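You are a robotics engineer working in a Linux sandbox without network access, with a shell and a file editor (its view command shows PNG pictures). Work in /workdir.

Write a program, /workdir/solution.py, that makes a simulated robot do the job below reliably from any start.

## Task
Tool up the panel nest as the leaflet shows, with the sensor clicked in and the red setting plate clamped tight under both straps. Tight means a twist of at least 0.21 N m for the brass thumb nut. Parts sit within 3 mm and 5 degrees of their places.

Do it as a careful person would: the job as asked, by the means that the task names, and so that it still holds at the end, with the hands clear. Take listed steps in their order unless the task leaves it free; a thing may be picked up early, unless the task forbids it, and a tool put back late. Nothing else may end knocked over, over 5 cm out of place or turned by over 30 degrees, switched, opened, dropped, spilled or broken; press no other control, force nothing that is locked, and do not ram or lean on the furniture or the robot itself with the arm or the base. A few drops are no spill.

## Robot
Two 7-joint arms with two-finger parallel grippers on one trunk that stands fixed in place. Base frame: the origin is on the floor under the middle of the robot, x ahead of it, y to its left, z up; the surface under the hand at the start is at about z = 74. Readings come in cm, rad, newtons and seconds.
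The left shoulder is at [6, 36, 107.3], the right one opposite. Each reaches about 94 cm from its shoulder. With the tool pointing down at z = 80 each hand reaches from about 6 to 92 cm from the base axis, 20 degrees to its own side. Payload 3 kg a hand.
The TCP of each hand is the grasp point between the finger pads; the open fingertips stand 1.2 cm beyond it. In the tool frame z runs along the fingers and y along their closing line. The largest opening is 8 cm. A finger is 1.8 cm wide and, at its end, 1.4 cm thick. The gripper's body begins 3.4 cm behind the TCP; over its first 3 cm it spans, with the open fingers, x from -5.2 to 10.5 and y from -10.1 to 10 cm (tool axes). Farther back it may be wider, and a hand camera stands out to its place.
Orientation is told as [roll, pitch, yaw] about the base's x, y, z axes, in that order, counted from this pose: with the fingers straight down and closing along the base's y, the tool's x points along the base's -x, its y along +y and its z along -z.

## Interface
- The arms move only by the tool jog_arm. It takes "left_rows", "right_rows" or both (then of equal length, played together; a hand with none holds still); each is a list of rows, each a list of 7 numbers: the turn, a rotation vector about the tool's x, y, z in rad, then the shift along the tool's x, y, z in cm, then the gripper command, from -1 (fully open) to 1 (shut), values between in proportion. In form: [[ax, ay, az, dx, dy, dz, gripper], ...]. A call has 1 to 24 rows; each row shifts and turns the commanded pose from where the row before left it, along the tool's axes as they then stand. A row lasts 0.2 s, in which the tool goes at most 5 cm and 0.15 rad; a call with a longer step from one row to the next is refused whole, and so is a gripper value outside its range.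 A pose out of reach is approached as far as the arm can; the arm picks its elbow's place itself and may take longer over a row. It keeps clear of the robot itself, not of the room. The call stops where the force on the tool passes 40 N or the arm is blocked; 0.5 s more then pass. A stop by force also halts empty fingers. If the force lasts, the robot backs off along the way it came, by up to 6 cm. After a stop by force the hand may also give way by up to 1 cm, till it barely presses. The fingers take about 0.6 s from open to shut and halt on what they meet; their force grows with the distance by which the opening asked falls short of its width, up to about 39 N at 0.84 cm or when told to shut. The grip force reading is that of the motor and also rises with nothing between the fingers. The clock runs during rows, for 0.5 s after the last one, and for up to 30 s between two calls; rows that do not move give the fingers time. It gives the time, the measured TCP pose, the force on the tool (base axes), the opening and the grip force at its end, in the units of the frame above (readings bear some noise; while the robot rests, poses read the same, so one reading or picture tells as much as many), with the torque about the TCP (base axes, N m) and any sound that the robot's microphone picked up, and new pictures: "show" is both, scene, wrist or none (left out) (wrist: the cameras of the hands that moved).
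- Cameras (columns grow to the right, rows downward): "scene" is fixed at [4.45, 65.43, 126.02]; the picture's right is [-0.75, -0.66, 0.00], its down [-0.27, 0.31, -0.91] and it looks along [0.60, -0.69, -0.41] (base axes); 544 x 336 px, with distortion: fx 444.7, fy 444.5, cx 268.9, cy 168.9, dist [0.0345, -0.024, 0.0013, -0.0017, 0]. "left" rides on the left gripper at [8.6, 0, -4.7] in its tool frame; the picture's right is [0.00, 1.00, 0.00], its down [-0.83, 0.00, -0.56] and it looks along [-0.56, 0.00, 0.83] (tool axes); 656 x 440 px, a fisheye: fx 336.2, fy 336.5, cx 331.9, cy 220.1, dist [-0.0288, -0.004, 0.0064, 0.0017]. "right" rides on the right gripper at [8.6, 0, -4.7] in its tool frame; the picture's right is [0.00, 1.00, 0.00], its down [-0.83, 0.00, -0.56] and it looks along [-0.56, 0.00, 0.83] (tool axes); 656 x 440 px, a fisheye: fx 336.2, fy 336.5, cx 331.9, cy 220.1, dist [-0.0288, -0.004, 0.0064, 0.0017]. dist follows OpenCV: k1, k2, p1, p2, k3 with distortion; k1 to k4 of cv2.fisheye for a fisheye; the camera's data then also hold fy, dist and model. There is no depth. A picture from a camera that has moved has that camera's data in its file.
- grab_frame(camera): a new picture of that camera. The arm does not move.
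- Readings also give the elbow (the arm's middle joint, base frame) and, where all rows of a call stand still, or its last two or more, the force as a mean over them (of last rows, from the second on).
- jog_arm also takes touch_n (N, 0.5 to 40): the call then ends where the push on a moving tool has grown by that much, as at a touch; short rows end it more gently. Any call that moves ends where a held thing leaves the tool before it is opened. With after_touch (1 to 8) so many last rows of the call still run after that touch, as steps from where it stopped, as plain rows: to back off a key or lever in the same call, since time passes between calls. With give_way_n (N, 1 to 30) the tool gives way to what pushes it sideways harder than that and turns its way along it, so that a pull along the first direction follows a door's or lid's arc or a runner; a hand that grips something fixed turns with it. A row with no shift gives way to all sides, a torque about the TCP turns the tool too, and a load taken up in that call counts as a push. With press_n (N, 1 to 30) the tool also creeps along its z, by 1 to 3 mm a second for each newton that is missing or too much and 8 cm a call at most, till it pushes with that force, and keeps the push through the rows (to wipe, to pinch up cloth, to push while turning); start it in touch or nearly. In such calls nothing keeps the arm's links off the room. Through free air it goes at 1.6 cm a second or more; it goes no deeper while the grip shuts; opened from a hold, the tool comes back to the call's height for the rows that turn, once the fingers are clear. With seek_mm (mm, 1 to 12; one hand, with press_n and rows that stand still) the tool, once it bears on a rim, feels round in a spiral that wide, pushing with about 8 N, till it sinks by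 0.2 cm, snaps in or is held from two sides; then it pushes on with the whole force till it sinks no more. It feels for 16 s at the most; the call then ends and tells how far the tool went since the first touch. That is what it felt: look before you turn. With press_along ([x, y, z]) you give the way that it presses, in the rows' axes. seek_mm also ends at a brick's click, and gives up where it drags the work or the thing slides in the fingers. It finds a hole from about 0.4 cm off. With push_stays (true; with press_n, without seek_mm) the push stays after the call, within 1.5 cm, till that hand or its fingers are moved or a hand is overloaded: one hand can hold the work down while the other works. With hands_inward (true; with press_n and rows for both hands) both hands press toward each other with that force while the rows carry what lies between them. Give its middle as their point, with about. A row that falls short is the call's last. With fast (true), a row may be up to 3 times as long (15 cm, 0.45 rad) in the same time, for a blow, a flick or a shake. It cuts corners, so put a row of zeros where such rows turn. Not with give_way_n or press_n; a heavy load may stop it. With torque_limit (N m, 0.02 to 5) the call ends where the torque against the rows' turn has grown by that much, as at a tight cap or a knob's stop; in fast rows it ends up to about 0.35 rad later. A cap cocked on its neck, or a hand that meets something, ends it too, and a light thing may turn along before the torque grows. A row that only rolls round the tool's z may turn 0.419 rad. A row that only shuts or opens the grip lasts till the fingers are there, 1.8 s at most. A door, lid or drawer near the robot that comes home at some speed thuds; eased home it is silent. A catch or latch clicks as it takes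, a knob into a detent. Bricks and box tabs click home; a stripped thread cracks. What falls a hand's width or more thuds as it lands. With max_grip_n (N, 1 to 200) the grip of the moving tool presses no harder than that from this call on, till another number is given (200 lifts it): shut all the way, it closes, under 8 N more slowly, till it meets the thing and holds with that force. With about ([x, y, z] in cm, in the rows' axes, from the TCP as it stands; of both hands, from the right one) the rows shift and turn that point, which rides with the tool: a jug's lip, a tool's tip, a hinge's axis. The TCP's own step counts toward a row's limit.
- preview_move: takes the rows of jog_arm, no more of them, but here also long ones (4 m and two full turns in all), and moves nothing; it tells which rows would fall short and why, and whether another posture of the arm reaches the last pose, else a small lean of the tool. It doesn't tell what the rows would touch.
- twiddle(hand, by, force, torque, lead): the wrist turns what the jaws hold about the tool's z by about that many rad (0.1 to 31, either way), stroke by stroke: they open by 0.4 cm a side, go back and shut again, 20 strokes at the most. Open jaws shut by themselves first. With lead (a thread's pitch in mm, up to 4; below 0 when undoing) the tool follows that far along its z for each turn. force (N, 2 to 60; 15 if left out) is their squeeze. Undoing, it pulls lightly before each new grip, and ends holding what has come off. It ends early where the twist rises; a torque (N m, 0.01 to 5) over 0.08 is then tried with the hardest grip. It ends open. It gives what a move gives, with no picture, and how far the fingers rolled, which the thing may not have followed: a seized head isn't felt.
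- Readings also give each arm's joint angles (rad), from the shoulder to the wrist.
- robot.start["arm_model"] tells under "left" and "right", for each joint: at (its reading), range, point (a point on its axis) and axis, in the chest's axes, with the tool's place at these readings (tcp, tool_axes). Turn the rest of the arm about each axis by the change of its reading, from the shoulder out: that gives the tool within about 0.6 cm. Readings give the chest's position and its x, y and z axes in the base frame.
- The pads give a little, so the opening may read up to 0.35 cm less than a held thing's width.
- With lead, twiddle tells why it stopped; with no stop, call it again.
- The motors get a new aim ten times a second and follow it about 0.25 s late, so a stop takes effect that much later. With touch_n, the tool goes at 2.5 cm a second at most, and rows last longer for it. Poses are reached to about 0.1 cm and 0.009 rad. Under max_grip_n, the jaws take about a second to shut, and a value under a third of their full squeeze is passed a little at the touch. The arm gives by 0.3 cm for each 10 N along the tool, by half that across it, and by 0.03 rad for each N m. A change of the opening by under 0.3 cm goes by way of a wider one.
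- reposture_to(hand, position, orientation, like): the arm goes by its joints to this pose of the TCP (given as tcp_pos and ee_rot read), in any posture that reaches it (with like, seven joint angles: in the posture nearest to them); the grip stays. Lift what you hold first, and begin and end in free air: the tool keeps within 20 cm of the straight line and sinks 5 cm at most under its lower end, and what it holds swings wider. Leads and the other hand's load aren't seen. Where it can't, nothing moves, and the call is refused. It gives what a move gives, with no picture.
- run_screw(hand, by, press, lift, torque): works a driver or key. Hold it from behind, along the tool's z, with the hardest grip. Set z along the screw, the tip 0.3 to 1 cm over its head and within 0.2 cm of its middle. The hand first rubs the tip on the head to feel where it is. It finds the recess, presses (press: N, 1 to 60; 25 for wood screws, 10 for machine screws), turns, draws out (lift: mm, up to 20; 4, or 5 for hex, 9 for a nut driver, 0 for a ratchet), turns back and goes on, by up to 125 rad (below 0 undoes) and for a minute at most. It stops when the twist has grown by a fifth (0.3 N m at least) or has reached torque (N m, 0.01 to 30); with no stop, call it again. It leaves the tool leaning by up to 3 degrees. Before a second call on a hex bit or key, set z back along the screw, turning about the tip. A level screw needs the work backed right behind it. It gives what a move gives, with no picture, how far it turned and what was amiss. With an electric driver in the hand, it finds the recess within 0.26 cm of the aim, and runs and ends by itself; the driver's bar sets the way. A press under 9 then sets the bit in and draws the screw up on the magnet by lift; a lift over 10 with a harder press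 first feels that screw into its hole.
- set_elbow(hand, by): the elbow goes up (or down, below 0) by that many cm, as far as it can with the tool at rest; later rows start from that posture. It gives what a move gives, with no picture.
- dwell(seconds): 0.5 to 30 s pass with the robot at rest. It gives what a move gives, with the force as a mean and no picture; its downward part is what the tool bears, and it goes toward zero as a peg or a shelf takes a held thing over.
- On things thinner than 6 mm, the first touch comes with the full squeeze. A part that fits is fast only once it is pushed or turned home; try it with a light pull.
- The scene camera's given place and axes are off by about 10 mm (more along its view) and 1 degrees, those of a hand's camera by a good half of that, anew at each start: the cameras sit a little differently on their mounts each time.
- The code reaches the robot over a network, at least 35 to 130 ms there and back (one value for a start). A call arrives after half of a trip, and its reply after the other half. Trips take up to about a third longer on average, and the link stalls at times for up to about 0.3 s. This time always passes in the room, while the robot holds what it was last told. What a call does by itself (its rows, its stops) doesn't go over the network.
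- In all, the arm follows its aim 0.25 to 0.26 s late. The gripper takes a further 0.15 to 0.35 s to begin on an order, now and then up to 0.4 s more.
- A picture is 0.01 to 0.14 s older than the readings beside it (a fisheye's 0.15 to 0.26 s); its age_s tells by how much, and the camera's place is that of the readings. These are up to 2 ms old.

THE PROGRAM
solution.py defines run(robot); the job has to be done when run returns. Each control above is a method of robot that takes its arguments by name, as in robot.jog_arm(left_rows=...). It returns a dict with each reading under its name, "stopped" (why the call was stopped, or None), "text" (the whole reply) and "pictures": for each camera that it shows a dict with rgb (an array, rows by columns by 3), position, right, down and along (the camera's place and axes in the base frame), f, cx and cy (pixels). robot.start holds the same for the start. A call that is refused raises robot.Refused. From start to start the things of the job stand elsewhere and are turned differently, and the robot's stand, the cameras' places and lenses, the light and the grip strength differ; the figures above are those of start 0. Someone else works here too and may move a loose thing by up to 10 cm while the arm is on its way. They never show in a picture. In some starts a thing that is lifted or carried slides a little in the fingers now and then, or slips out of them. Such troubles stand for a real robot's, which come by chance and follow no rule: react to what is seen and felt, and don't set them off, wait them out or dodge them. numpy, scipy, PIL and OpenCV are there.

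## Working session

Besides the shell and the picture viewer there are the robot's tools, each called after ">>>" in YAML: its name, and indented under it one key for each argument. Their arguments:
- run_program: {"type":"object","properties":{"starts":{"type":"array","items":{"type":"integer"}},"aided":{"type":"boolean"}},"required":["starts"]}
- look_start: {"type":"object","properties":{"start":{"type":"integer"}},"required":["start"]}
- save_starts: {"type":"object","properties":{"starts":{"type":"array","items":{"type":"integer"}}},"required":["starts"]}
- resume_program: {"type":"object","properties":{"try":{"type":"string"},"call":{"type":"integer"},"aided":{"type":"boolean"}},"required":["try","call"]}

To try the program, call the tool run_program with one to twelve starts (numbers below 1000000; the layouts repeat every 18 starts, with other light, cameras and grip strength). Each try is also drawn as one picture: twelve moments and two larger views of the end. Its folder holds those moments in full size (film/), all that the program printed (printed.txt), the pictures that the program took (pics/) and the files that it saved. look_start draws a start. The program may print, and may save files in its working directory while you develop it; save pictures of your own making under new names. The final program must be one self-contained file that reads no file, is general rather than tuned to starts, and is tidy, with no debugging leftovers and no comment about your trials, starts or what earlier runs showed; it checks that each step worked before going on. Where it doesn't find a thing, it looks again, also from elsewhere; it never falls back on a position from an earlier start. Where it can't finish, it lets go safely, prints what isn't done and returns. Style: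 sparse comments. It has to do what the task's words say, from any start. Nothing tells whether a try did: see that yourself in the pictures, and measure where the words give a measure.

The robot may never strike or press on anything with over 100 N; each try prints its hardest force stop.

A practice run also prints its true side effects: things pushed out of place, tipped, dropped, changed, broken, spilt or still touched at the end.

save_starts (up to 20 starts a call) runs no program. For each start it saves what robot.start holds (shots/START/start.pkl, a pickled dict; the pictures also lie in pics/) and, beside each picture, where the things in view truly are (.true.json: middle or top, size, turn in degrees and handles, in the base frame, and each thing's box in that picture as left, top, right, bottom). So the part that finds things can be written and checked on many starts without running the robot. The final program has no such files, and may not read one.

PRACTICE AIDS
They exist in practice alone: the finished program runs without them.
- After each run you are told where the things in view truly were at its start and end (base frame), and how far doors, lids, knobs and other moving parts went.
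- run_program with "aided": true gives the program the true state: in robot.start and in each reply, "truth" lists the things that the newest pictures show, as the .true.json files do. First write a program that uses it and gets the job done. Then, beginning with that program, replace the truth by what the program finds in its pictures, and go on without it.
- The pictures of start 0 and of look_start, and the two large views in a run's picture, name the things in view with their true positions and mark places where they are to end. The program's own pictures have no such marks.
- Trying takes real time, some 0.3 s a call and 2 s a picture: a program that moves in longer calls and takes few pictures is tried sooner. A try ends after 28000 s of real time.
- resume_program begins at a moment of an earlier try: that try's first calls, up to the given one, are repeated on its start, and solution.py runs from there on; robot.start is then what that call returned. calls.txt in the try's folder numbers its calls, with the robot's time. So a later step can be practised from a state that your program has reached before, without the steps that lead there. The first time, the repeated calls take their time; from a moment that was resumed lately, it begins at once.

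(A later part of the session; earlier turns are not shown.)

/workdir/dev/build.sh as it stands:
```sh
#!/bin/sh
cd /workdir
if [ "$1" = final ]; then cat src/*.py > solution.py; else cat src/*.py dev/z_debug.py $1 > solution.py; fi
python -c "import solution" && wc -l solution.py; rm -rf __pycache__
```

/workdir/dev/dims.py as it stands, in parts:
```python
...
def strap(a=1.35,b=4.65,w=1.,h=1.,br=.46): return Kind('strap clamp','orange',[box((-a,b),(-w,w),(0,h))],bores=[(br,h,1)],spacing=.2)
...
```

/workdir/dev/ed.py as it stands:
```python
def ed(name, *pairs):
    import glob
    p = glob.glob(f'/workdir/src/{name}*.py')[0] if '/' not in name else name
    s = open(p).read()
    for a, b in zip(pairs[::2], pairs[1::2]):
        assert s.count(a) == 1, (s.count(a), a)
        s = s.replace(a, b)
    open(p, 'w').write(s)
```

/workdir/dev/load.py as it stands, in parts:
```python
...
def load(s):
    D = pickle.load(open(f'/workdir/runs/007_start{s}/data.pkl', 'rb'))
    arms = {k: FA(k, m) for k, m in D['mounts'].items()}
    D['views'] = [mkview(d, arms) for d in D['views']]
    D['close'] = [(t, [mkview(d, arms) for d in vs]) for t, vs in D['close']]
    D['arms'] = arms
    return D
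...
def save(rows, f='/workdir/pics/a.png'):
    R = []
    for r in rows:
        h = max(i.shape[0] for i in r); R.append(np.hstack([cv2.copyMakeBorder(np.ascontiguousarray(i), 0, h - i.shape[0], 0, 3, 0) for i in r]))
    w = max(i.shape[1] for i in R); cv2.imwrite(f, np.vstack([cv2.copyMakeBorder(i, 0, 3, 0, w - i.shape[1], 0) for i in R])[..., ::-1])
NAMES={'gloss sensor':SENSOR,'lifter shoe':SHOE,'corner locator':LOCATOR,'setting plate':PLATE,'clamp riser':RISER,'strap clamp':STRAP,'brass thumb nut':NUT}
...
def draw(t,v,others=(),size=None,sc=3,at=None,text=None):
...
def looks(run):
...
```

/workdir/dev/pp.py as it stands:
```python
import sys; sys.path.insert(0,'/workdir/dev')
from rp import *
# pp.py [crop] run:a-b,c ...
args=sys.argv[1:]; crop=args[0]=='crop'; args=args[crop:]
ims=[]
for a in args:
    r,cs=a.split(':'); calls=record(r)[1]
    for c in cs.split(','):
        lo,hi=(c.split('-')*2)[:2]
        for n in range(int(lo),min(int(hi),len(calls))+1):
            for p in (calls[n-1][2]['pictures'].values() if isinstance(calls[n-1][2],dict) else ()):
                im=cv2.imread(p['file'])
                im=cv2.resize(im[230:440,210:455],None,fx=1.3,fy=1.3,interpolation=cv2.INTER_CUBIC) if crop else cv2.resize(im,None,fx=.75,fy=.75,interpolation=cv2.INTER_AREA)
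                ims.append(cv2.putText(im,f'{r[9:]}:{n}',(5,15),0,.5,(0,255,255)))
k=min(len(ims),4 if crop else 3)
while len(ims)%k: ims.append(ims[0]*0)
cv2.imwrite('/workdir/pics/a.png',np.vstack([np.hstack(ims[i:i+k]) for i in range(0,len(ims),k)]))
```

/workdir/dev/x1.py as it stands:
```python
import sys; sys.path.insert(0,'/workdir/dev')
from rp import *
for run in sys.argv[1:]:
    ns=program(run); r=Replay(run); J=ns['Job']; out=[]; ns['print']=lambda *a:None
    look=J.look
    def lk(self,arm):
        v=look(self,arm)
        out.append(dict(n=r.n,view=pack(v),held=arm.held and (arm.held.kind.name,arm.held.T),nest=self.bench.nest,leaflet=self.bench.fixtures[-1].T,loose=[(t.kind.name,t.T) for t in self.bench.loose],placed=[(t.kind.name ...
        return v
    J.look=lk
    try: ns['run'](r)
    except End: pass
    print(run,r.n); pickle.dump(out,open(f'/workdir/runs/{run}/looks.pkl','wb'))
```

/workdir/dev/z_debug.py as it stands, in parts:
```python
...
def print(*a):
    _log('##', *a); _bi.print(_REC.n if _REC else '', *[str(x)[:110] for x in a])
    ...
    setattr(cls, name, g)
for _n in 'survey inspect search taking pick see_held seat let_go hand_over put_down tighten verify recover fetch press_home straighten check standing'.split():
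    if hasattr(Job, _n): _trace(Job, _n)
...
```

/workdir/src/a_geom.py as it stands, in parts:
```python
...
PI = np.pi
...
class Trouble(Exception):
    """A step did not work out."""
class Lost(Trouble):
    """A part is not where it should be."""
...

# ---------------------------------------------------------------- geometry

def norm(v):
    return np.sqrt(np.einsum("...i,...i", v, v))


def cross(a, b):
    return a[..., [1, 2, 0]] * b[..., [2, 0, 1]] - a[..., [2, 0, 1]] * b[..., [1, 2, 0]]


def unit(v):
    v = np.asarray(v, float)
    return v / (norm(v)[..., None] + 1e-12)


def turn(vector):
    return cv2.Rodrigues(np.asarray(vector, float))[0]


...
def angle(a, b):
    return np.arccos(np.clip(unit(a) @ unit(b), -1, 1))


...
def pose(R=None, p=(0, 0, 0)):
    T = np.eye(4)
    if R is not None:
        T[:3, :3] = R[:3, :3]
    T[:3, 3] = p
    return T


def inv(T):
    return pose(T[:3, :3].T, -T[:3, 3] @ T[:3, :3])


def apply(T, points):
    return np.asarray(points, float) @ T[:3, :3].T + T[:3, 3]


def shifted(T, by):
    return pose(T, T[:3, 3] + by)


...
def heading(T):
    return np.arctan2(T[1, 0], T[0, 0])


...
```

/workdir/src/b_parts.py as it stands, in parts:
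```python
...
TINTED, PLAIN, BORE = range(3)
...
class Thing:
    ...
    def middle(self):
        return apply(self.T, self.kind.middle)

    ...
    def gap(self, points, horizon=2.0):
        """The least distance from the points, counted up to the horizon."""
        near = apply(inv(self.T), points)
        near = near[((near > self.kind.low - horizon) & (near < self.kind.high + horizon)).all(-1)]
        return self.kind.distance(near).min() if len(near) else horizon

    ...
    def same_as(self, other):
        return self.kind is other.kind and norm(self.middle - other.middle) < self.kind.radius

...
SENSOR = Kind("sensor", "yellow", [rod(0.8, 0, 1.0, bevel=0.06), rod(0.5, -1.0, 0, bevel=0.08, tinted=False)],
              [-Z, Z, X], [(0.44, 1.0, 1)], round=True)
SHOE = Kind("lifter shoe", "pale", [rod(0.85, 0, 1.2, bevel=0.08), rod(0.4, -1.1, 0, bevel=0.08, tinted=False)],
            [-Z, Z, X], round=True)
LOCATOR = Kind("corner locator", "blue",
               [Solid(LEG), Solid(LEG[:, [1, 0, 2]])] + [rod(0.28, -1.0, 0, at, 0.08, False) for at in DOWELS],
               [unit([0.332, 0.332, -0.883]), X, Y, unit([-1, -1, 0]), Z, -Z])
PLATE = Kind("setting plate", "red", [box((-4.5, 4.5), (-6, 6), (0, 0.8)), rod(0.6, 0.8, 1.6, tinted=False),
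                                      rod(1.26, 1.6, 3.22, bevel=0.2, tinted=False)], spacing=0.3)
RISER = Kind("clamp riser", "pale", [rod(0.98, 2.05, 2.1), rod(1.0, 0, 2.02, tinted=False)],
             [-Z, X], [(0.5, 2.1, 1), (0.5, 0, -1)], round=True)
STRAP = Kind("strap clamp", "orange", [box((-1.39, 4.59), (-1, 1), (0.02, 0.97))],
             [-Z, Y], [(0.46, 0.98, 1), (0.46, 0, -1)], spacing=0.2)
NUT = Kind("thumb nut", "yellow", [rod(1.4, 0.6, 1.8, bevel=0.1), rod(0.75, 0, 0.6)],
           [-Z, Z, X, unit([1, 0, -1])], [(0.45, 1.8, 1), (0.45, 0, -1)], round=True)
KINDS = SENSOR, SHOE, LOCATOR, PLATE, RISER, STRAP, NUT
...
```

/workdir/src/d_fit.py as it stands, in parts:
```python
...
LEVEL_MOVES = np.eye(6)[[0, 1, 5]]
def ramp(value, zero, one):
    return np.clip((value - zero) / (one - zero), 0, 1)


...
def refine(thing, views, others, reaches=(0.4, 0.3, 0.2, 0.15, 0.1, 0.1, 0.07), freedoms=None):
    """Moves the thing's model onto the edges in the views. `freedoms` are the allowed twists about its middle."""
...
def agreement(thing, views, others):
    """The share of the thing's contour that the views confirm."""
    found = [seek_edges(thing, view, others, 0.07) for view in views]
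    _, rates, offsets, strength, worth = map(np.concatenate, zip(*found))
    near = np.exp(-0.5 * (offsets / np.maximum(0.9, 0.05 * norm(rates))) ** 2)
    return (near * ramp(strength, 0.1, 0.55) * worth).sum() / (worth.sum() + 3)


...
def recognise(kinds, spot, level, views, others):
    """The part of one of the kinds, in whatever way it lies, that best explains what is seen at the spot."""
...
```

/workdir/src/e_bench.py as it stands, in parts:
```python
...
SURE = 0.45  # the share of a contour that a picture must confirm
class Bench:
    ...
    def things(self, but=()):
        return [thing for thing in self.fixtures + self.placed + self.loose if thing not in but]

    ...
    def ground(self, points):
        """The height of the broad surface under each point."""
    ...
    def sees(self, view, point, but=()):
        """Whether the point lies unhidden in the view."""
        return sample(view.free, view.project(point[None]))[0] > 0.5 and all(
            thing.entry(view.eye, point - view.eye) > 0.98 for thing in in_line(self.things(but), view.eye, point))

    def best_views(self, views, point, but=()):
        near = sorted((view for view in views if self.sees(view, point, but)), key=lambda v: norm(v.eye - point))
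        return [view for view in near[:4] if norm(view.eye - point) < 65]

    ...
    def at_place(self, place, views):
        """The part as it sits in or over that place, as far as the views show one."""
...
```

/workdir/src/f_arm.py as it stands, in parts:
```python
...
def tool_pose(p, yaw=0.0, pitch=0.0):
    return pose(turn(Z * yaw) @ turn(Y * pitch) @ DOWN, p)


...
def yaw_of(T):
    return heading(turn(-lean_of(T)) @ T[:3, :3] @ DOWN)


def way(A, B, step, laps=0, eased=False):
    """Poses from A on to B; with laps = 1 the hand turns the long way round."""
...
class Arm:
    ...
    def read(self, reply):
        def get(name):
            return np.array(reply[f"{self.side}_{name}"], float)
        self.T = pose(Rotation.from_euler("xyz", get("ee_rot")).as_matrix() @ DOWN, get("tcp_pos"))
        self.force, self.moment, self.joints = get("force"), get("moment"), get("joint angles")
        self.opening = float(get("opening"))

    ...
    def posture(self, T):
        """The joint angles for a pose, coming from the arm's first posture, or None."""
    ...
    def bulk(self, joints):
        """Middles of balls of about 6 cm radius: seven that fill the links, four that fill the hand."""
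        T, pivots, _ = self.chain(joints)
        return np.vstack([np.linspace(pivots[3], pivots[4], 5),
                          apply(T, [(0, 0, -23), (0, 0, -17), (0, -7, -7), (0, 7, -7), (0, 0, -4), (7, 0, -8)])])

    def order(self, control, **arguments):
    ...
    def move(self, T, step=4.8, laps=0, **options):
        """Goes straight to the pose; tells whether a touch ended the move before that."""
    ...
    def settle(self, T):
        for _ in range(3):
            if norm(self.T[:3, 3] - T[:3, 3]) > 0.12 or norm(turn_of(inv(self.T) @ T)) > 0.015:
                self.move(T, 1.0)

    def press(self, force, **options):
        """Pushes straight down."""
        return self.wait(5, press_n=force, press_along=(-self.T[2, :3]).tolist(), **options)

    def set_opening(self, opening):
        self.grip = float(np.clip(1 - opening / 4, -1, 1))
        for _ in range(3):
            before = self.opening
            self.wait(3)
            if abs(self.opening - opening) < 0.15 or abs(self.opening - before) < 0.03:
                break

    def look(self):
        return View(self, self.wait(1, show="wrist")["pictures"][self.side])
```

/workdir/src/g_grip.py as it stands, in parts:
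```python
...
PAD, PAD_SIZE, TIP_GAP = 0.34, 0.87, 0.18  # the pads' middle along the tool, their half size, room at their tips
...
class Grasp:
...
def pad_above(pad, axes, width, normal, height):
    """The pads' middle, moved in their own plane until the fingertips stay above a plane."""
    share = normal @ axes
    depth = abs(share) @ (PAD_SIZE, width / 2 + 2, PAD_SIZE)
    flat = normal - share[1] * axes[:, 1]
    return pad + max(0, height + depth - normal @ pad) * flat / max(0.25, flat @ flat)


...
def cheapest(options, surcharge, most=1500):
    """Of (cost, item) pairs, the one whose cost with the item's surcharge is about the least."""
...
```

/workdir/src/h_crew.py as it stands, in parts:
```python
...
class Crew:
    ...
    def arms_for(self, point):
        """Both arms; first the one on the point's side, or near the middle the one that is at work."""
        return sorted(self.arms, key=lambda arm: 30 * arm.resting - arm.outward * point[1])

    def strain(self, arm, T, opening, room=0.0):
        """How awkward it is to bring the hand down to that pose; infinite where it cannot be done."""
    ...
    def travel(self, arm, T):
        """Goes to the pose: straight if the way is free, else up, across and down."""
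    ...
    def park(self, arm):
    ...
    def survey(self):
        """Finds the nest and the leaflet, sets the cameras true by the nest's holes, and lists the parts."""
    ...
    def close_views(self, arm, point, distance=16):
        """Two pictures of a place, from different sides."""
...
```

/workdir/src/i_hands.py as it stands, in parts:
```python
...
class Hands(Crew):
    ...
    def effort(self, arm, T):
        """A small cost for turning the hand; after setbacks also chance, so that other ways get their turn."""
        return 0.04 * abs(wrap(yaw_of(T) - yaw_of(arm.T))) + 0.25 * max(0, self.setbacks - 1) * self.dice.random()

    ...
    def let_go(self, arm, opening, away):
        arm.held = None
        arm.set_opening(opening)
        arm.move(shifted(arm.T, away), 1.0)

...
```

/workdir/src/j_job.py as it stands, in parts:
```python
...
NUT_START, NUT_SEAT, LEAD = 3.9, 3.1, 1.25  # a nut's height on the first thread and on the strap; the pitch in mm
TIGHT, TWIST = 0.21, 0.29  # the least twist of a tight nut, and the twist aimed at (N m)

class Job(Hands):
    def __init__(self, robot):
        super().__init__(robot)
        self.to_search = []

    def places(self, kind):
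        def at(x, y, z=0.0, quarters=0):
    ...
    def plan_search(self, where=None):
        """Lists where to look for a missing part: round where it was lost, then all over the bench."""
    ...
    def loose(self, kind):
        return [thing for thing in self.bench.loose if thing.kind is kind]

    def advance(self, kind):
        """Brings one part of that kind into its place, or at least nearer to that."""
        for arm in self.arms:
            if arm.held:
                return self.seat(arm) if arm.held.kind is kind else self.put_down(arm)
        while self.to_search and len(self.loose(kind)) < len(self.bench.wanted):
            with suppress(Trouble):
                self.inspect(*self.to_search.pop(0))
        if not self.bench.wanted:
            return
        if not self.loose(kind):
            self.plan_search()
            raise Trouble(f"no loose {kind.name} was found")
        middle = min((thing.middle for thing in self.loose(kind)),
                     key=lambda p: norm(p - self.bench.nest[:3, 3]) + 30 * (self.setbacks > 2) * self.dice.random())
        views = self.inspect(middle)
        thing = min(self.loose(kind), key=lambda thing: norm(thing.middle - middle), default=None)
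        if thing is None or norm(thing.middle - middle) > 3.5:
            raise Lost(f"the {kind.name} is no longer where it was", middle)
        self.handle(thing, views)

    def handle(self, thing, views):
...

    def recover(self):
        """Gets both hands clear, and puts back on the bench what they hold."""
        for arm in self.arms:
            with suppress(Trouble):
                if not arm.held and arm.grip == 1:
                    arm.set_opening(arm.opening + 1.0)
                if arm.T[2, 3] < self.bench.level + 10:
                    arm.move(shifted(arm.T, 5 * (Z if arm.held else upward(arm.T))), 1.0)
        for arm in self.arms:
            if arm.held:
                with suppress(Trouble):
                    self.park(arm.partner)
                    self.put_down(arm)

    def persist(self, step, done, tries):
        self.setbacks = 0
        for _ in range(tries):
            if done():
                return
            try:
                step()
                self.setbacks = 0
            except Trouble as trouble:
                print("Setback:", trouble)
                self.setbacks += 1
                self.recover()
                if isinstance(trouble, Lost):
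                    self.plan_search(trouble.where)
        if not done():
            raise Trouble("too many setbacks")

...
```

```bash
cd /workdir && export OMP_NUM_THREADS=1 OPENBLAS_NUM_THREADS=1; (python dev/x1.py 009_start11 009_start0 009_start16 > /tmp/o1 2>&1 & python dev/x1.py 009_start13 009_start15 009_start4 > /tmp/o2 2>&1 &) ; dev/lg 009_start11 252 320 | grep -v '^[0-9]' | cut -c1-150 | grep -v -E 'see_held|^< inspect|inf,None' | uniq; python dev/pp.py 009_start11:278-296
```

```text
> let_go left 3.61 [0 -0.01 4 ]
> inspect [49.15 15.74 75.58]
> taking left corner locator[49.09 15.81 75.58] t28 s0.70 f
< taking (0.71,G(p[-0.3 0.31 2.14] y[1 0 0] z[0 0.2 -0.98] w3.0 o4.2)) 0s
> pick left corner locator[49.09 15.81 75.58] t28 s0.70 G(p[-0.3 0.31 2.14] y[1 0 0] z[0 0.2 -0.98] w3.0 o4.2) (v,v)
 held moved [0 0 0] [0 0 0] mid [-0.48 0.45 1.09] score 0.81
> seat left
 held moved [0 0 0] [0 0 0] mid [-0.48 0.45 1.09] score 0.70
> let_go left 4.20 [0 0 4]
> inspect [50.06 30.02 75.9 ]
> taking left corner locator[50.15 30.13 75.01] t90 s0.50 f
> taking right corner locator[50.15 30.13 75.01] t90 s0.50 f
> taking left corner locator[50.15 30.13 75.01] t90 s0.50 f
< taking (1.21,G(p[-1.71 0.6 1.05] y[0 -1 0] z[1 0 0] w1.2 o2.4)) 2s
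> pick left corner locator[50.15 30.13 75.01] t90 s0.50 G(p[-1.71 0.6 1.05] y[0 -1 0] z[1 0 0] w1.2 o2.4) (v,v)
## Setback: the fingers met something on their way to the corner locator
> recover
> inspect [50.15 30.13 75.01]
> taking left corner locator[49.61 29.99 75.44] t90 s0.75 f
> taking right corner locator[49.61 29.99 75.44] t90 s0.75 f
> taking left corner locator[49.61 29.99 75.44] t90 s0.75 f
< taking (3.13,G(p[1.22 1.31 1 ] y[0 0 -1] z[-0.56 -0.83 0 ] w2.0 o3.2)) 2s
> taking right corner locator[49.61 29.99 75.44] t90 s0.75 f
< taking (4.53,G(p[0.9 1.24 1 ] y[0 0 1] z[0 -1 0] w2.0 o3.2)) 2s
> taking left corner locator[49.61 29.99 75.44] t90 s0.75 f
< taking (2.09,G(p[0.36 0.36 1.65] y[0.71 -0.71 0 ] z[-0.5 -0.5 -0.71] w4.2 o5.4)) 2s
> taking right corner locator[49.61 29.99 75.44] t90 s0.75 f
< taking (2.17,G(p[0.36 0.36 1.65] y[0.71 -0.71 0 ] z[-0.5 -0.5 -0.71] w4.2 o5.4)) 2s
> pick left corner locator[49.61 29.99 75.44] t90 s0.75 G(p[0.36 0.36 1.65] y[0.71 -0.71 0 ] z[-0.5 -0.5 -0.71] w4.2 o5.4) (v,v)
 held moved [-0.06 0 0.06] [0 0 0] mid [0.18 0 0.72] score 0.69
> put_down left
 held moved [0 0 0] [0 0 0] mid [0.18 0 0.72] score 0.65
> let_go left 5.82 [0.01 0 4 ]
> inspect [50.15 20.85 76.05]
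> taking left corner locator[50.6 22.46 75.58] t28 s0.76 f
< taking (1.09,G(p[-0.3 0.31 2.04] y[1 0 0] z[0 0.38 -0.92] w3.0 o4.2)) 1s
> pick left corner locator[50.6 22.46 75.58] t28 s0.76 G(p[-0.3 0.31 2.04] y[1 0 0] z[0 0.38 -0.92] w3.0 o4.2) (v,v)
```

View /workdir/pics/a.png

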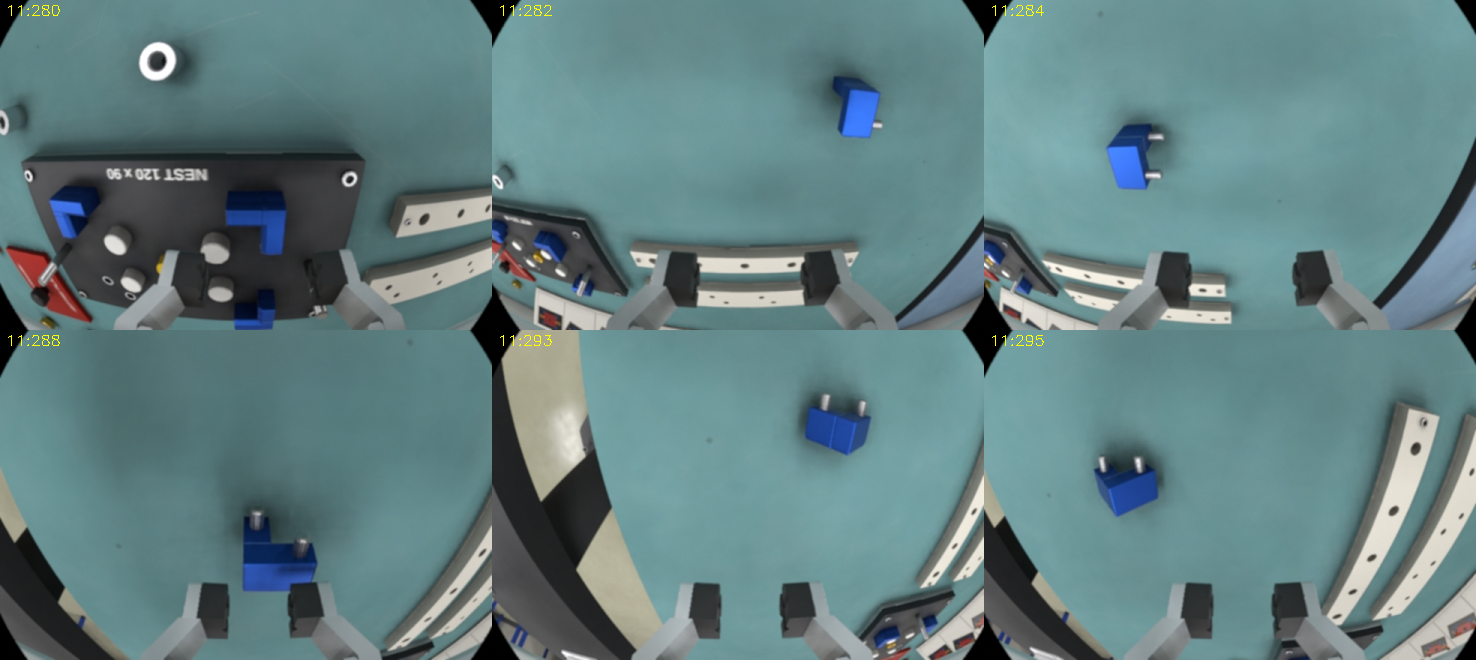

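```bash
cd /workdir && sleep 420; cat /tmp/o1 /tmp/o2; cat > /tmp/a.py <<'EOF'
exec(open('/workdir/dev/load.py').read())
ims=[]
class R: pass
for run,ns in (('009_start11',((139,SHOE),(171,SHOE),(369,PLATE),(529,NUT))),('009_start13',((203,SHOE),(347,PLATE)))):
    L={o['n']:o for o in looks(run)}
    for n,kind in ns:
        o=L[n]; B=o['B']; v=o['view']; r=R(); r.bench=B
        place=min(Job.places(r,kind),key=lambda p:norm((p.middle-v.tool[:3,3])[:2]))
        fit=B.at_place(place,[v]); print(run,n,'%.2f'%agreement(place,[v],B.things()),'%.2f'%fit.score,fit.middle-place.middle)
        ims.append(draw(place,v,B.things(),sc=380))
save([ims[:3],ims[3:]])
EOF
python /tmp/a.py
```

```text
009_start11 606
009_start0 567
009_start16 353
009_start13 608
009_start15 603
009_start4 562
009_start11 139 0.32 0.42 [ 0.     0.    -0.083]
009_start11 171 0.36 0.43 [ 0.     0.    -0.053]
009_start11 369 0.10 0.26 [ 0.     0.    -0.126]
009_start11 529 0.51 0.66 [ 0.     0.    -0.297]
009_start13 203 0.32 0.36 [ 0.     0.    -0.028]
009_start13 347 0.33 0.39 [ 0.     0.    -0.111]
```

View /workdir/pics/a.png

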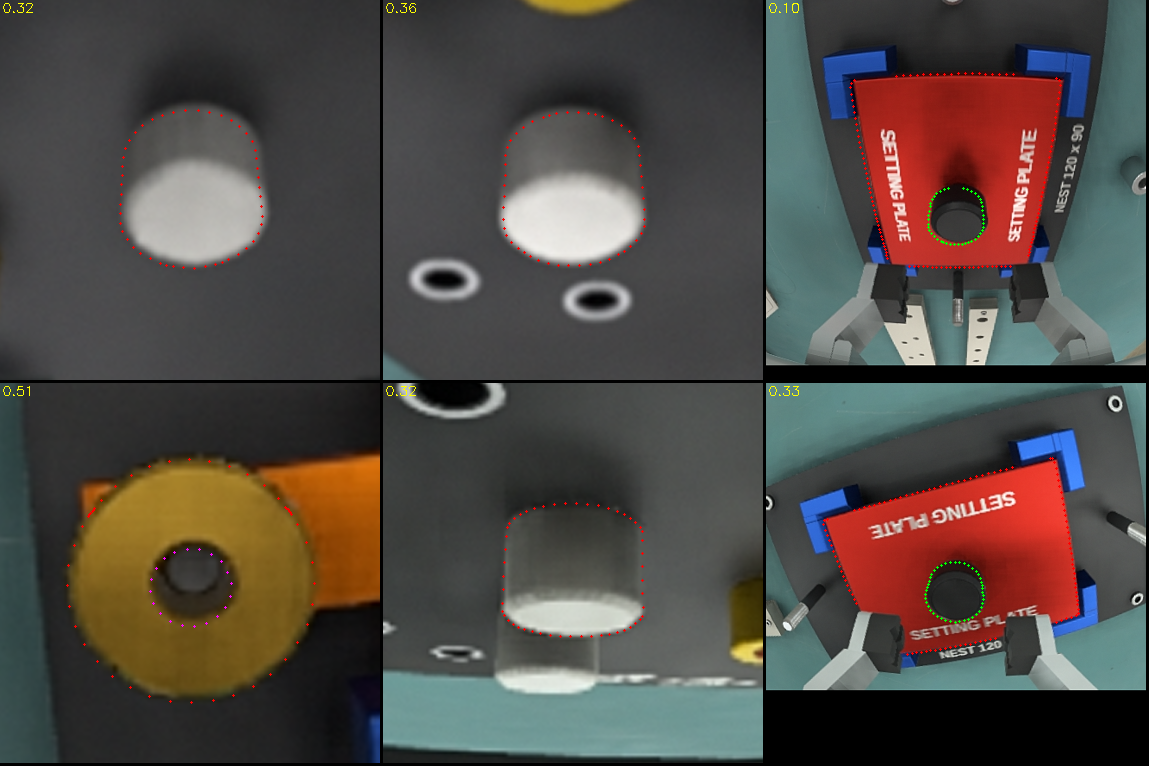

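```bash
cd /workdir && cat > /tmp/e.py <<'EOF'
import sys; sys.path.insert(0,'dev')
from ed import ed
ed('b_','''    bores: list = field(default_factory=list)  # dark discs round the z axis: radius, z, facing''','''    rims: list = field(default_factory=list)  # circles that show on its faces: radius, z, facing''',
'TINTED, PLAIN, BORE = range(3)','TINTED, PLAIN, RIM = range(3)','in self.bores:','in self.rims:','[BORE] * 20','[RIM] * 20',
'''        rim = ((first * sight).sum(1) < 0) != ((second * sight).sum(1) < 0)
        out = unit(cross(along[rim], sight[rim]))
        out *= np.sign((out * (first + second)[rim]).sum(1))[:, None]
        points, sorts = points[rim], self.sorts[rim]''','''        grazed = ((first * sight).sum(1) < 0) != ((second * sight).sum(1) < 0)
        out = unit(cross(along[grazed], sight[grazed]))
        out *= np.sign((out * (first + second)[grazed]).sum(1))[:, None]
        points, sorts = points[grazed], self.sorts[grazed]''',
'[-Z, Z, X], round=True)','[-Z, Z, X], [(0.8, 1.2, 1)], round=True)',
'X, Y, unit([-1, -1, 0]), Z, -Z])','X, Y, -X, -Y, unit([-1, -1, 0]), Z, -Z])')
ed('d_','sorts == BORE','sorts == RIM',
'''def resting_poses(kind, over, level):
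    for down in kind.rests:
''','''def resting_poses(kind, over, level, leaning):
    slants = [turn(Z * a * PI / 4) @ turn(Y * b * PI / 6) @ Z for a in range(1 if kind.round else 8) for b in range(1, 6)]
    for down in slants if leaning else kind.rests:
''','def recognise(kinds, spot, level, views, others):','def recognise(kinds, spot, level, views, others, leaning=False):',
'resting_poses(kind, spot, level))','resting_poses(kind, spot, level, leaning))',
'''"""The part of one of the kinds, in whatever way it lies, that best explains what is seen at the spot."""''','''"""The part of one of the kinds, lying flat or leaning, that best explains what is seen at the spot."""''')
ed('e_','''SURE = 0.45  # the share of a contour that a picture must confirm''','''LIKELY, SURE = 0.45, 0.62  # shares of a contour that the pictures confirm''',
'''        freedoms = [np.r_[Z, 0, 0, 0]] + [np.r_[cross(Z, place.middle - place.T[:3, 3]), Z]] * (kind is STRAP)
        fit = refine(place, views, others, (0.2, 0.15, 0.1, 0.07), freedoms)
        if fit.score < 0.6:''','''        freedoms = [np.r_[Z, 0, 0, 0]] + [np.r_[cross(Z, place.middle - place.T[:3, 3]), Z]] * (kind is STRAP)
        fit = max((refine(place, views, others, (0.2, 0.15, 0.1, 0.07), moves) for moves in (freedoms, LEVEL_MOVES)),
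                  key=lambda fit: fit.score - norm(fit.middle - place.middle))
        if fit.score < SURE:''',
'''                fit = guess if guess.score > fit.score + 0.1 else fit
        return fit
''','''                fit = guess if guess.score > fit.score + 0.15 else fit
        return fit

    def holds(self, place, views):
        return self.at_place(place, views).fills(place)
''',
'''        if fit.score > SURE:
            self.loose = [thing for thing in self.loose if not thing.same_as(fit)]
            if norm(fit.middle - place.middle) < 0.22 and fit.twist_from(place.T) < 0.12:''','''        if fit.score > LIKELY:
            self.loose = [thing for thing in self.loose if not thing.same_as(fit)]
            if fit.fills(place):''',
'max(0.62, thing.score - 0.1)','max(SURE, thing.score - 0.1)',
'''                chosen = self.best_views(views, spot)
                fit = recognise(kinds, spot, self.ground(spot), chosen, self.things()) if len(chosen) > 1 else None
                if fit and fit.score > SURE and self.gap(fit.middle[None]) > 0:
''','''                fit = self.identify(kinds, spot, self.best_views(views, spot))
                if fit:
''',
'''    def at_place(self''','''    def identify(self, kinds, spot, views):
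        scene = spot, self.ground(spot), views, self.things()
        fit = recognise(kinds, *scene) if len(views) > 1 else None
        if fit and 0.3 < fit.score < SURE and norm(views[1].eye - spot) < 25:
            fit = max(fit, recognise([fit.kind], *scene, leaning=True) or fit, key=lambda fit: fit.score)
        if fit and fit.score > LIKELY and self.gap(apply(fit.T, np.outer((0.6, 1), fit.kind.middle))) > 0:
            return fit

    def at_place(self''')
ed('e_','''LIKELY, SURE = 0.45, 0.62  # shares of a contour that the pictures confirm


''','')
ed('b_','TINTED, PLAIN, RIM = range(3)\n','TINTED, PLAIN, RIM = range(3)\nLIKELY, SURE = 0.45, 0.62  # shares of a contour that the pictures confirm\n',
'''    def twist_from(self''','''    def fills(self, place):
        return self.score > LIKELY and norm(self.middle - place.middle) < 0.22 and \\
            self.twist_from(place.T) < (0.06 if self.kind is STRAP else 0.085)

    def twist_from(self''')
ed('g_','(0,) if ground is None else (0, 0.5, 1.0, 1.4, 1.9)','(0, 0.3) if ground is None else (0, 0.5, 1.0, 1.4, 1.9)',
'''                pad = free if ground is None else pad_above(free, axes @ turn(skew * X), width, up,
                                                            ground + TIP_GAP + 0.1 + raised - thing.T[2, 3])
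''','''                floor = 0 if ground is None else ground + 0.1 - thing.T[2, 3]
                pad = pad_above(free, axes @ turn(skew * X), width, up, floor + TIP_GAP + raised)
''')
ed('h_','''        joints = arm.joints
        for A''','''        joints = arm.joints
        apart = min(13, norm(arm.bulk(joints)[:, None] - beside).min() - 0.5)
        for A''','beside).min() < 13 or','beside).min() < apart or',
'''    def close_views(self, arm, point, distance=16):
        """Two pictures of a place, from different sides."""''','''    def close_views(self, arm, point, distance, earlier):
        """Two more pictures of a place, from new sides."""''',
'''        views = []

        def drawback''','''        views = list(earlier)

        def drawback''',
'''    def inspect(self, point, span=8, distance=16):
        """Looks closely at a place and brings the parts there up to date."""
        first, second = self.arms_for(point)
        try:
            views = self.close_views(first, point, distance)
        except Trouble:
            views = self.close_views(second, point, distance)
        self.bench''','''    def views_of(self, point, distance=16, earlier=()):
        first, second = self.arms_for(point)
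        try:
            return self.close_views(first, point, distance, earlier)
        except Trouble:
            return self.close_views(second, point, distance, earlier)

    def inspect(self, point, span=8, distance=16, earlier=()):
        """Looks closely at a place and brings the parts there up to date."""
        views = self.views_of(point, distance, earlier)
        self.bench''')
ed('i_','known[shape] = sequel(arm, thing.kind, grasp)[0]','known[shape] = sequel(arm, thing.kind, grasp, SPARE)[0]',
'''# ways to put a part back''','''SPARE = 0.1  # room kept in hand when a later step is planned
STAND_OFF = pose(p=-15 * Z)  # from where a hand comes to take a part from the other one

# ways to put a part back''',
'def seating(self, arm, kind, grasp):','def seating(self, arm, kind, grasp, room):','0.1 * Z), way[2]))','0.1 * Z), way[2], room))',
'def laying(self, arm, kind, grasp):','def laying(self, arm, kind, grasp, room):','grasp.width + 1.6))','grasp.width + 1.6, room))',
'def passing(self, giver, kind, grasp):','def passing(self, giver, kind, grasp, room):',
'''            return self.strain(giver, T @ grasp.T, grasp.width, 1.0) + \\
                self.strain(giver.partner, T @ second.T, second.opening, 1.0)
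''','''            return self.strain(giver, T @ grasp.T, grasp.width, 1.0 + room) + max(
                self.strain(giver.partner, T @ second.T @ D, second.opening, 1.0 + room) for D in (pose(), STAND_OFF))
''',
'''            if second.opening < second.width + 1 or second.T[2, 3] < 1.2 or min(gaps) < 0.15 or gaps[2] < 0.6:
                continue
            cost += 0 if kind.round else min(3, self.seating(giver.partner, kind, second)[0])''','''            if second.opening < second.width + 1 or second.T[2, 3] < 1.2 or min(*gaps, gaps[2] - 0.4) < 0.1 + room:
                continue
            cost += 0 if kind.round else min(3, self.seating(giver.partner, kind, second, SPARE)[0])''',
'''            for roll in np.arange(12) * PI / 6:
                T = pose(turn(Y * roll) @ R, (42, 0, self.bench.level + 13))''','''            for roll, height in product(np.arange(12) * PI / 6, (10, 13)):
                T = pose(turn(Y * roll) @ R, (42, 0, self.bench.level + height))''',
'cost + 0.3 * lean + 0.3 * ramp(gaps[2], 1.5, 0.6)','cost + 0.3 * (lean + ramp(gaps[2], 1.5, 0.6) + (height > 10))',
'''        _, choice = plan(arm, arm.held.kind, Grasp(inv(arm.held.T), round(arm.opening + 0.1, 1), arm.opening))
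        if choice is None:
            raise Trouble(f"the {arm.held.kind.name} sits badly in the fingers")
        return choice
''','''        grasp = Grasp(inv(arm.held.T), round(arm.opening + 0.1, 1), arm.opening)
        for room in (0, -SPARE):
            _, choice = plan(arm, arm.held.kind, grasp, room)
            if choice is not None:
                return choice
        raise Trouble(f"the {arm.held.kind.name} sits badly in the fingers")
''',
'self.travel(taker, meeting @ grasp.T @ pose(p=-11 * Z))','self.travel(taker, meeting @ grasp.T @ STAND_OFF)','taker.move(meeting @ grasp.T @ pose(p=-11 * Z), 2.5)','taker.move(meeting @ grasp.T @ STAND_OFF, 2.5)',
'''        if place in self.bench.wanted:
            raise Lost''','''        if place in self.bench.wanted:
            self.inspect(place.middle)
        if place in self.bench.wanted:
            raise Lost''')
ed('h_','joints = arm.posture(T) if passing > 0.06 else None','joints = arm.posture(T) if passing > 0.06 + min(room, 0) else None',
'''        views = []
        for arm in self.arms:
            arm.move(arm.rest)
        for arm in self.arms:
            for x, y in ((66, 46), (66, 14), (42, 14), (42, 50)):
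                arm.move(pose(arm.rest, (x, y * arm.outward, arm.rest[2, 3])))
                views.append(arm.look())
''','''        views = []
        for arm in self.arms:
            arm.move(pose(arm.T, (*arm.T[:2, 3], arm.rest[2, 3])))
            arm.move(arm.rest)
        for arm in self.arms:
            for x, y in ((66, 46), (66, 14), (42, 14)):
                arm.move(pose(arm.rest, offset + (x, y * arm.outward, arm.rest[2, 3])))
                views.append(arm.look())
            arm.move(arm.rest)
            views.append(arm.look())
''','def survey(self):','def survey(self, offset):')
EOF
python /tmp/e.py; python - <<'EOF'
s=open('/workdir/src/j_job.py').read()
a=s.index('    def persist(self'); 
s=s[:a]+'''    def persist(self, step, tries):
        """Repeats a step until it tells that it is done, with a fresh start after each setback."""
        for _ in range(tries):
            try:
                done = step()
                self.setbacks = 0
                if done:
                    return
            except Trouble as trouble:
                print("Setback:", trouble)
                self.setbacks += 1
                if self.bench:
                    self.recover(trouble)
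        raise Defeat

    def find_bench(self):
        self.survey(min(self.setbacks, 2) * self.dice.uniform((-3, -3, -2), (2, 3, 0)))
        return True

    def fill(self, kind):
        self.bench.wanted = self.unfilled(kind)
        self.bench.due = [kind for kind in KINDS if self.unfilled(kind)]
        self.plan_search()
        if self.bench.wanted:
            self.persist(lambda: self.advance(kind) or not self.bench.wanted, 12 + 5 * len(self.bench.wanted))

    def review(self, *kinds):
        """Looks whether the parts of these kinds are still in their places; a strap that has turned is set straight."""
        views, fine = self.views_of(apply(self.bench.nest, 2 * Z), 19), True
        for place in [thing for thing in self.bench.placed if thing.kind in kinds]:
            if not self.bench.at_place(place, views).fills(place):
                fit = self.bench.at_place(place, self.views_of(place.middle, 14))
                if not fit.fills(place):
                    fine = False
                    if place.kind is STRAP and fit.score > LIKELY and fit.twist_from(place.T) < 0.6:
                        self.straighten(place)
                    else:
                        self.bench.placed.remove(place)
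        return fine

    def build(self, *kinds):
        for kind in kinds:
            self.fill(kind)
            if kind is SENSOR:
                self.persist(self.click_sensor, 3)
        return self.review(*kinds)

    def reach_down(self, point, opening, yaws=np.arange(12) * PI / 6):
        """Brings a hand, pointing straight down, over the point; gives it with its pose at the point."""
        for arm in self.arms_for(point):
            poses = [tool_pose(point, yaw) for yaw in yaws]
            _, T = cheapest([(self.effort(arm, T), T) for T in poses],
                            lambda T: self.strain(arm, shifted(T, 0.15 * Z), opening))
            if T is not None:
                self.park(arm.partner)
                self.travel(arm, shifted(T, 3.5 * Z))
                arm.set_opening(opening)
                arm.settle(shifted(T, 2 * Z))
                return arm, T
        raise Trouble("no hand can get there")

    def click_sensor(self):
        self.clicked = self.clicked or any("snap" in arm.heard for arm in self.arms)
        if not self.clicked:
            arm, T = self.reach_down(apply(self.bench.nest, 2.2 * Z), 0.0)
            arm.move(shifted(T, -0.2 * Z), 0.12, touch_n=4)
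            arm.press(18)
            self.clicked = "snap" in arm.heard or abs(arm.T[2, 3] - T[2, 3]) < 0.1
            self.let_go(arm, 0.0, 4 * Z)
            arm.set_opening(4)
        return self.clicked

    def straighten(self, strap):
        """Pinches the strap's nose between fingers that stand in line with its place."""
        arm, T = self.reach_down(apply(strap.T, (3.4, 0, 1.5)), 6.5, heading(strap.T) + np.array([0, PI]))
        if not arm.move(T, 0.15, touch_n=4):
            arm.set_opening(0)
            arm.settle(T)
        self.let_go(arm, 4.0, 4 * Z)
        self.tight.clear()

    def over_nut(self, nut):
        arm, T = self.reach_down(apply(nut.T, NUT_GRIP), NUT_OPENING)
        if arm.move(T, 0.25, touch_n=5):
            raise Trouble("the fingers met something beside the thumb nut")
        return arm

    def twiddle(self, arm, nut, by, force, torque):
        """Turns the nut on; tells whether the twist rose to the torque."""
        arm.settle(tool_pose(apply(nut.T, NUT_GRIP), yaw_of(arm.T)))
        reply = arm.order("twiddle", hand=arm.side, by=by, force=force, torque=torque, lead=LEAD)
        return "twist" in str(reply["stopped"])

    def run_down(self, nut):
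        """Turns a nut until it is felt and seen to bear on its strap."""
        arm = self.over_nut(nut)
        for _ in range(9):
            snug = self.twiddle(arm, nut, 15.5, 15, SNUG)
            self.bench.placed.remove(nut)
            expected = Thing(NUT, pose(nut.T, (*nut.T[:2, 3], arm.T[2, 3] - NUT_GRIP[2])))
            nut = refine(expected, [self.look(arm)], self.bench.things(), freedoms=[np.r_[Z, 0, 0, 0]])
            if nut.score < 0.3:
                raise Lost("the thumb nut is not on its stud", nut.middle)
            self.bench.placed.append(nut)
            if snug and self.is_down(nut):
                return self.let_go(arm, NUT_OPENING, 4 * Z)
        raise Trouble("the thumb nut did not run down")

    def is_down(self, nut):
        return nut.T[2, 3] - self.bench.nest[2, 3] < NUT_SEAT + 0.15

    def tighten(self, nut):
        """Turns the nut hard, then tries whether it stands a twist beyond the one asked for."""
        arm = self.over_nut(nut)
        for _ in range(6):
            self.twiddle(arm, nut, 1.2, 60, HARD)
            if self.twiddle(arm, nut, 0.7, 60, PROOF):
                self.tight.append(nut)
                return self.let_go(arm, NUT_OPENING, 4 * Z)
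        raise Trouble("the thumb nut did not come tight")

    def clamp(self):
        self.fill(NUT)
        for nut in self.placed(NUT):
            if not self.is_down(nut):
                self.run_down(nut)
        for nut in self.placed(NUT):
            if nut not in self.tight:
                self.tighten(nut)
        return self.review(PLATE, STRAP)

    def undone(self):
        if not self.bench:
            return ["the nest was not found"]
        return [f"{len(self.unfilled(kind))} x {kind.name} not in place" for kind in KINDS if self.unfilled(kind)] \\
            + ["the sensor is not clicked in"] * (not self.clicked) + ["a thumb nut is not tight"] * (len(self.tight) < 2)

    def leave(self):
        """Sets down whatever is still held and takes both hands away."""
        for arm in self.arms:
            with suppress(Trouble):
                if arm.held:
                    arm.move(shifted(arm.T, (self.bench.level - arm.load.lowest) * Z), 0.2, touch_n=3)
                    self.let_go(arm, arm.opening + 1.2, 6 * Z)
        for arm in self.arms * 2:
            with suppress(Trouble):
                self.park(arm)

    def run(self):
        with suppress(Defeat):
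            self.persist(self.find_bench, 4)
            self.persist(lambda: self.build(SENSOR, SHOE, LOCATOR), 4)
            self.persist(lambda: self.build(PLATE, RISER, STRAP), 4)
            self.persist(self.clamp, 6)
        if self.bench:
            self.leave()
        print("Not done: " + "; ".join(self.undone()) if self.undone() else "The nest is tooled up and clamped.")


def run(robot):
    Job(robot).run()
'''
open('/workdir/src/j_job.py','w').write(s)
import sys; sys.path.insert(0,'/workdir/dev')
from ed import ed
ed('j_','''TIGHT, TWIST = 0.21, 0.29  # the least twist of a tight nut, and the twist aimed at (N m)''','''NUT_GRIP, NUT_OPENING = 1.7 * Z, 4.2
SNUG, PROOF, HARD = 0.08, 0.25, 0.38  # twists in N m: a nut meets its strap, is surely tight, is turned no further''',
'self.to_search = []\n\n    def places','self.to_search, self.tight, self.clicked = [], [], False\n\n    def places',
'''    def advance(self''','''    def placed(self, kind):
        return [thing for thing in self.bench.placed if thing.kind is kind]

    def unfilled(self, kind):
        return [place for place in self.places(kind) if not any(map(place.same_as, self.bench.placed))]

    def advance(self''',
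'''        views = self.inspect(middle)
        thing = min(self.loose(kind), key=lambda thing: norm(thing.middle - middle), default=None)
        if thing is None or norm(thing.middle - middle) > 3.5:
            raise Lost(f"the {kind.name} is no longer where it was", middle)
        self.handle(thing, views)
''','''        views, thing = [], None
        while len(views) < 4 and not (thing and thing.score > SURE):
            views = self.inspect(middle, earlier=views)
            thing = min((thing for thing in self.loose(kind) if norm(thing.middle - middle) < 3.5),
                        key=lambda thing: norm(thing.middle - middle), default=None)
        if not thing:
            raise Lost(f"the {kind.name} is no longer where it was", middle)
        self.handle(thing, views)
''',
'''    def recover(self):
        """Gets both hands clear, and puts back on the bench what they hold."""
''','''    def recover(self, trouble):
        """Gets both hands clear, and puts back on the bench what they hold."""
        if isinstance(trouble, Lost):
            self.plan_search(trouble.where)
''',"if thing.kind in kinds]:","if thing.kind in kinds and thing.kind is not RISER]:")
ed('e_','''    def holds(self, place, views):
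        return self.at_place(place, views).fills(place)

''','')
ed('a_','''# ---------------------------------------------------------------- geometry''','''class Defeat(Exception):
    """A step keeps failing."""


# ---------------------------------------------------------------- geometry''')
ed('dev/z_debug.py','verify recover fetch press_home straighten check standing','review recover run_down straighten click_sensor make_room')
EOF
dev/build.sh && python /tmp/a.py
```

```text
1763 solution.py
009_start11 139 0.31 0.54 [-0.007  0.115  0.   ]
009_start11 171 0.36 0.46 [ 0.     0.    -0.063]
009_start11 369 0.10 0.81 [-0.147 -0.143  0.   ]
009_start11 529 0.51 0.72 [ 0.078 -0.049  0.   ]
009_start13 203 0.32 0.36 [ 0.     0.    -0.028]
009_start13 347 0.33 0.71 [ 0.059 -0.096  0.   ]
```

```bash
cd /workdir && cat > /tmp/e.py <<'EOF'
import sys; sys.path.insert(0,'dev')
from ed import ed
ed('b_','place.middle) < 0.22','place.middle) < 0.27')
ed('j_'," and thing.kind is not RISER]:","]:",'''            self.persist(lambda: self.build(SENSOR, SHOE, LOCATOR), 4)
            self.persist(lambda: self.build(PLATE, RISER, STRAP), 4)
''','''            for kinds in ((SENSOR, SHOE, LOCATOR), (PLATE, RISER), (STRAP,)):
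                self.persist(lambda: self.build(*kinds), 4)
''')
EOF
python /tmp/e.py; cat > /tmp/b.py <<'EOF'
exec(open('/workdir/dev/load.py').read())
res={}
for run in sys.argv[1:]:
    for o in looks(run)[::2]:
        B=o['B']; v=o['view']
        if o['held']: continue
        plate=any(t.kind is PLATE for t in B.placed); strap=any(t.kind is STRAP for t in B.placed)
        for p in B.placed:
            if p.kind is NUT or plate and p.kind in (SENSOR,SHOE,LOCATOR) or strap and p.kind is RISER: continue
            if not any(NAMES[t['name']] is p.kind and norm(np.array(t['centre'])-p.middle)<1.5 for t in o['truth']): continue
            if 12<norm(p.middle-v.eye)<24 and angle(v.eye-p.middle,Z)<.9 and B.sees(v,p.middle,[p]):
                f=B.at_place(p,[v]); res.setdefault(p.kind.name,[]).append((f.score,norm(f.middle-p.middle),f.twist_from(p.T),f.fills(p)))
for k,r in res.items():
    r=np.array(r); print(k,len(r),'ok %.2f'%r[:,3].mean(),'score',np.percentile(r[:,0],[5,25,50]),'d',np.percentile(r[:,1],[50,95]),'tw',np.percentile(r[:,2],[50,95]))
EOF
export OMP_NUM_THREADS=1 OPENBLAS_NUM_THREADS=1; python /tmp/b.py 009_start{0,4,11} > /tmp/o1 & python /tmp/b.py 009_start{13,15,16} >/tmp/o2; wait; cat /tmp/o1 /tmp/o2
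```

```text
lifter shoe 26 ok 0.65 score [0.    0.013 0.491] d [0.052 0.119] tw [0. 0.]
strap clamp 3 ok 0.67 score [0.378 0.46  0.563] d [0.055 0.055] tw [0.004 0.009]
sensor 6 ok 0.67 score [0.    0.205 0.825] d [0.022 0.05 ] tw [0. 0.]
corner locator 8 ok 0.88 score [0.411 0.485 0.562] d [0.089 0.132] tw [0.009 0.032]
setting plate 3 ok 1.00 score [0.793 0.813 0.838] d [0.168 0.206] tw [0.002 0.002]
sensor 7 ok 0.71 score [0.    0.412 0.879] d [0.036 0.067] tw [0. 0.]
lifter shoe 19 ok 0.47 score [0.    0.    0.417] d [0.026 0.141] tw [0. 0.]
corner locator 7 ok 0.86 score [0.362 0.501 0.558] d [0.05  0.096] tw [0.001 0.007]
setting plate 7 ok 1.00 score [0.773 0.793 0.838] d [0.094 0.109] tw [0.001 0.009]
strap clamp 7 ok 1.00 score [0.483 0.596 0.646] d [0.061 0.11 ] tw [0.018 0.03 ]
```

```bash
cd /workdir && sed -i 's/res={}/res={}; ims=[]/; s/f.fills(p)))$/f.fills(p)))\n                if not f.fills(p): ims.append(draw(p,v,B.things([p]),sc=150,text="%s:%d %.2f"%(run[9:],o["n"],f.score)))/' /tmp/b.py && echo 'save([ims[i:i+9] for i in range(0,len(ims),9)])' >> /tmp/b.py && python /tmp/b.py 009_start{0,4,11,13,15,16} > /dev/null
```

```text
(no output)
```

View /workdir/pics/a.png

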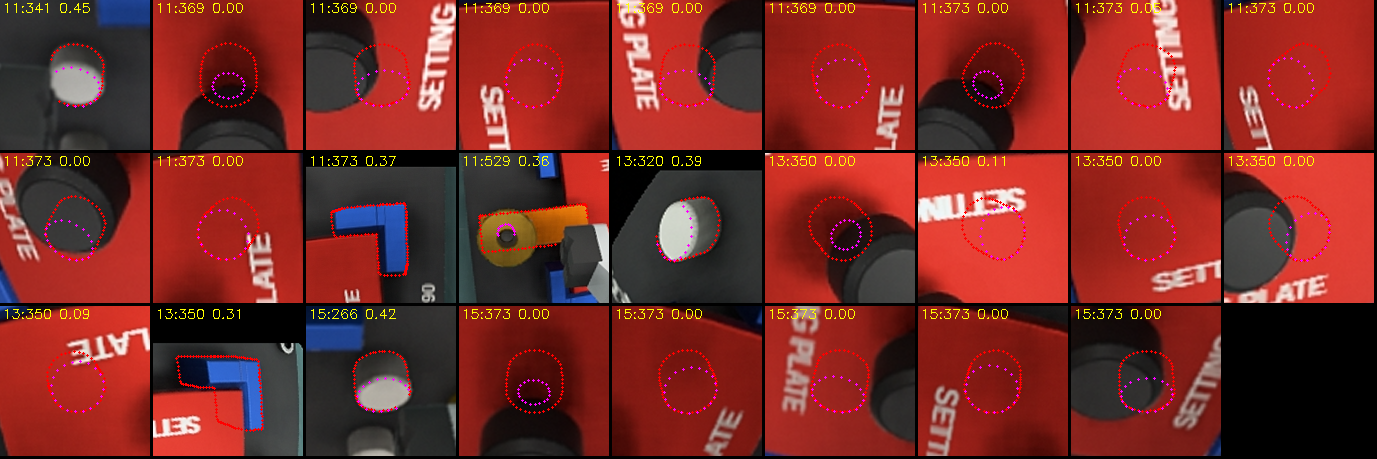

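```bash
cd /workdir && cat > /tmp/c.py <<'EOF'
exec(open('/workdir/dev/load.py').read())
res={}
class R: pass
for run in sys.argv[1:]:
    for o in looks(run):
        B=o['B']; v=o['view']; r=R(); r.bench=B
        if o['held']: continue
        for kind in KINDS:
            un=[p for p in Job.places(r,kind) if not any(map(p.same_as,B.placed))]
            for p in un:
              if any(NAMES[t['name']] is p.kind and norm(np.array(t['centre'])-p.middle)<1.5 for t in o['truth']): B.placed.append(p); continue
              if 9<norm(p.middle-v.eye)<26 and angle(v.eye-p.middle,Z)<1 and B.sees(v,p.middle,[p]):
                f=B.at_place(p,[v]); res.setdefault(p.kind.name,[]).append((f.score,norm(f.middle-p.middle)))
            if any(p not in B.placed for p in un): break
for k,r in res.items():
    r=np.array(r); print(k,len(r),np.sort(r[:,0])[-4:],np.sort(r[r[:,1]<.27,0])[-4:])
EOF
export OMP_NUM_THREADS=1 OPENBLAS_NUM_THREADS=1; python /tmp/c.py 009_start{0,4,11} > /tmp/o1 & python /tmp/c.py 009_start{13,15,16} >/tmp/o2; wait; cat /tmp/o1 /tmp/o2
```

```text
lifter shoe 39 [0.192 0.193 0.194 0.199] [0.192 0.193 0.194 0.199]
corner locator 24 [0. 0. 0. 0.] [0. 0. 0. 0.]
setting plate 2 [0.    0.054] [0.    0.054]
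thumb nut 2 [0. 0.] [0. 0.]Traceback (most recent call last):
  File "/tmp/c.py", line 11, in <module>
    if any(NAMES[t['name']] is p.kind and norm(np.array(t['centre'])-p.middle)<1.5 for t in o['truth']): B.placed.append(p); continue
       ~~~^^^^^^^^^^^^^^^^^^^^^^^^^^^^^^^^^^^^^^^^^^^^^^^^^^^^^^^^^^^^^^^^^^^^^^^^^^^^^^^^^^^^^^^^^^^^^
  File "/tmp/c.py", line 11, in <genexpr>
    if any(NAMES[t['name']] is p.kind and norm(np.array(t['centre'])-p.middle)<1.5 for t in o['truth']): B.placed.append(p); continue
           ~~~~~^^^^^^^^^^^
KeyError: 'panel nest leaflet'
```

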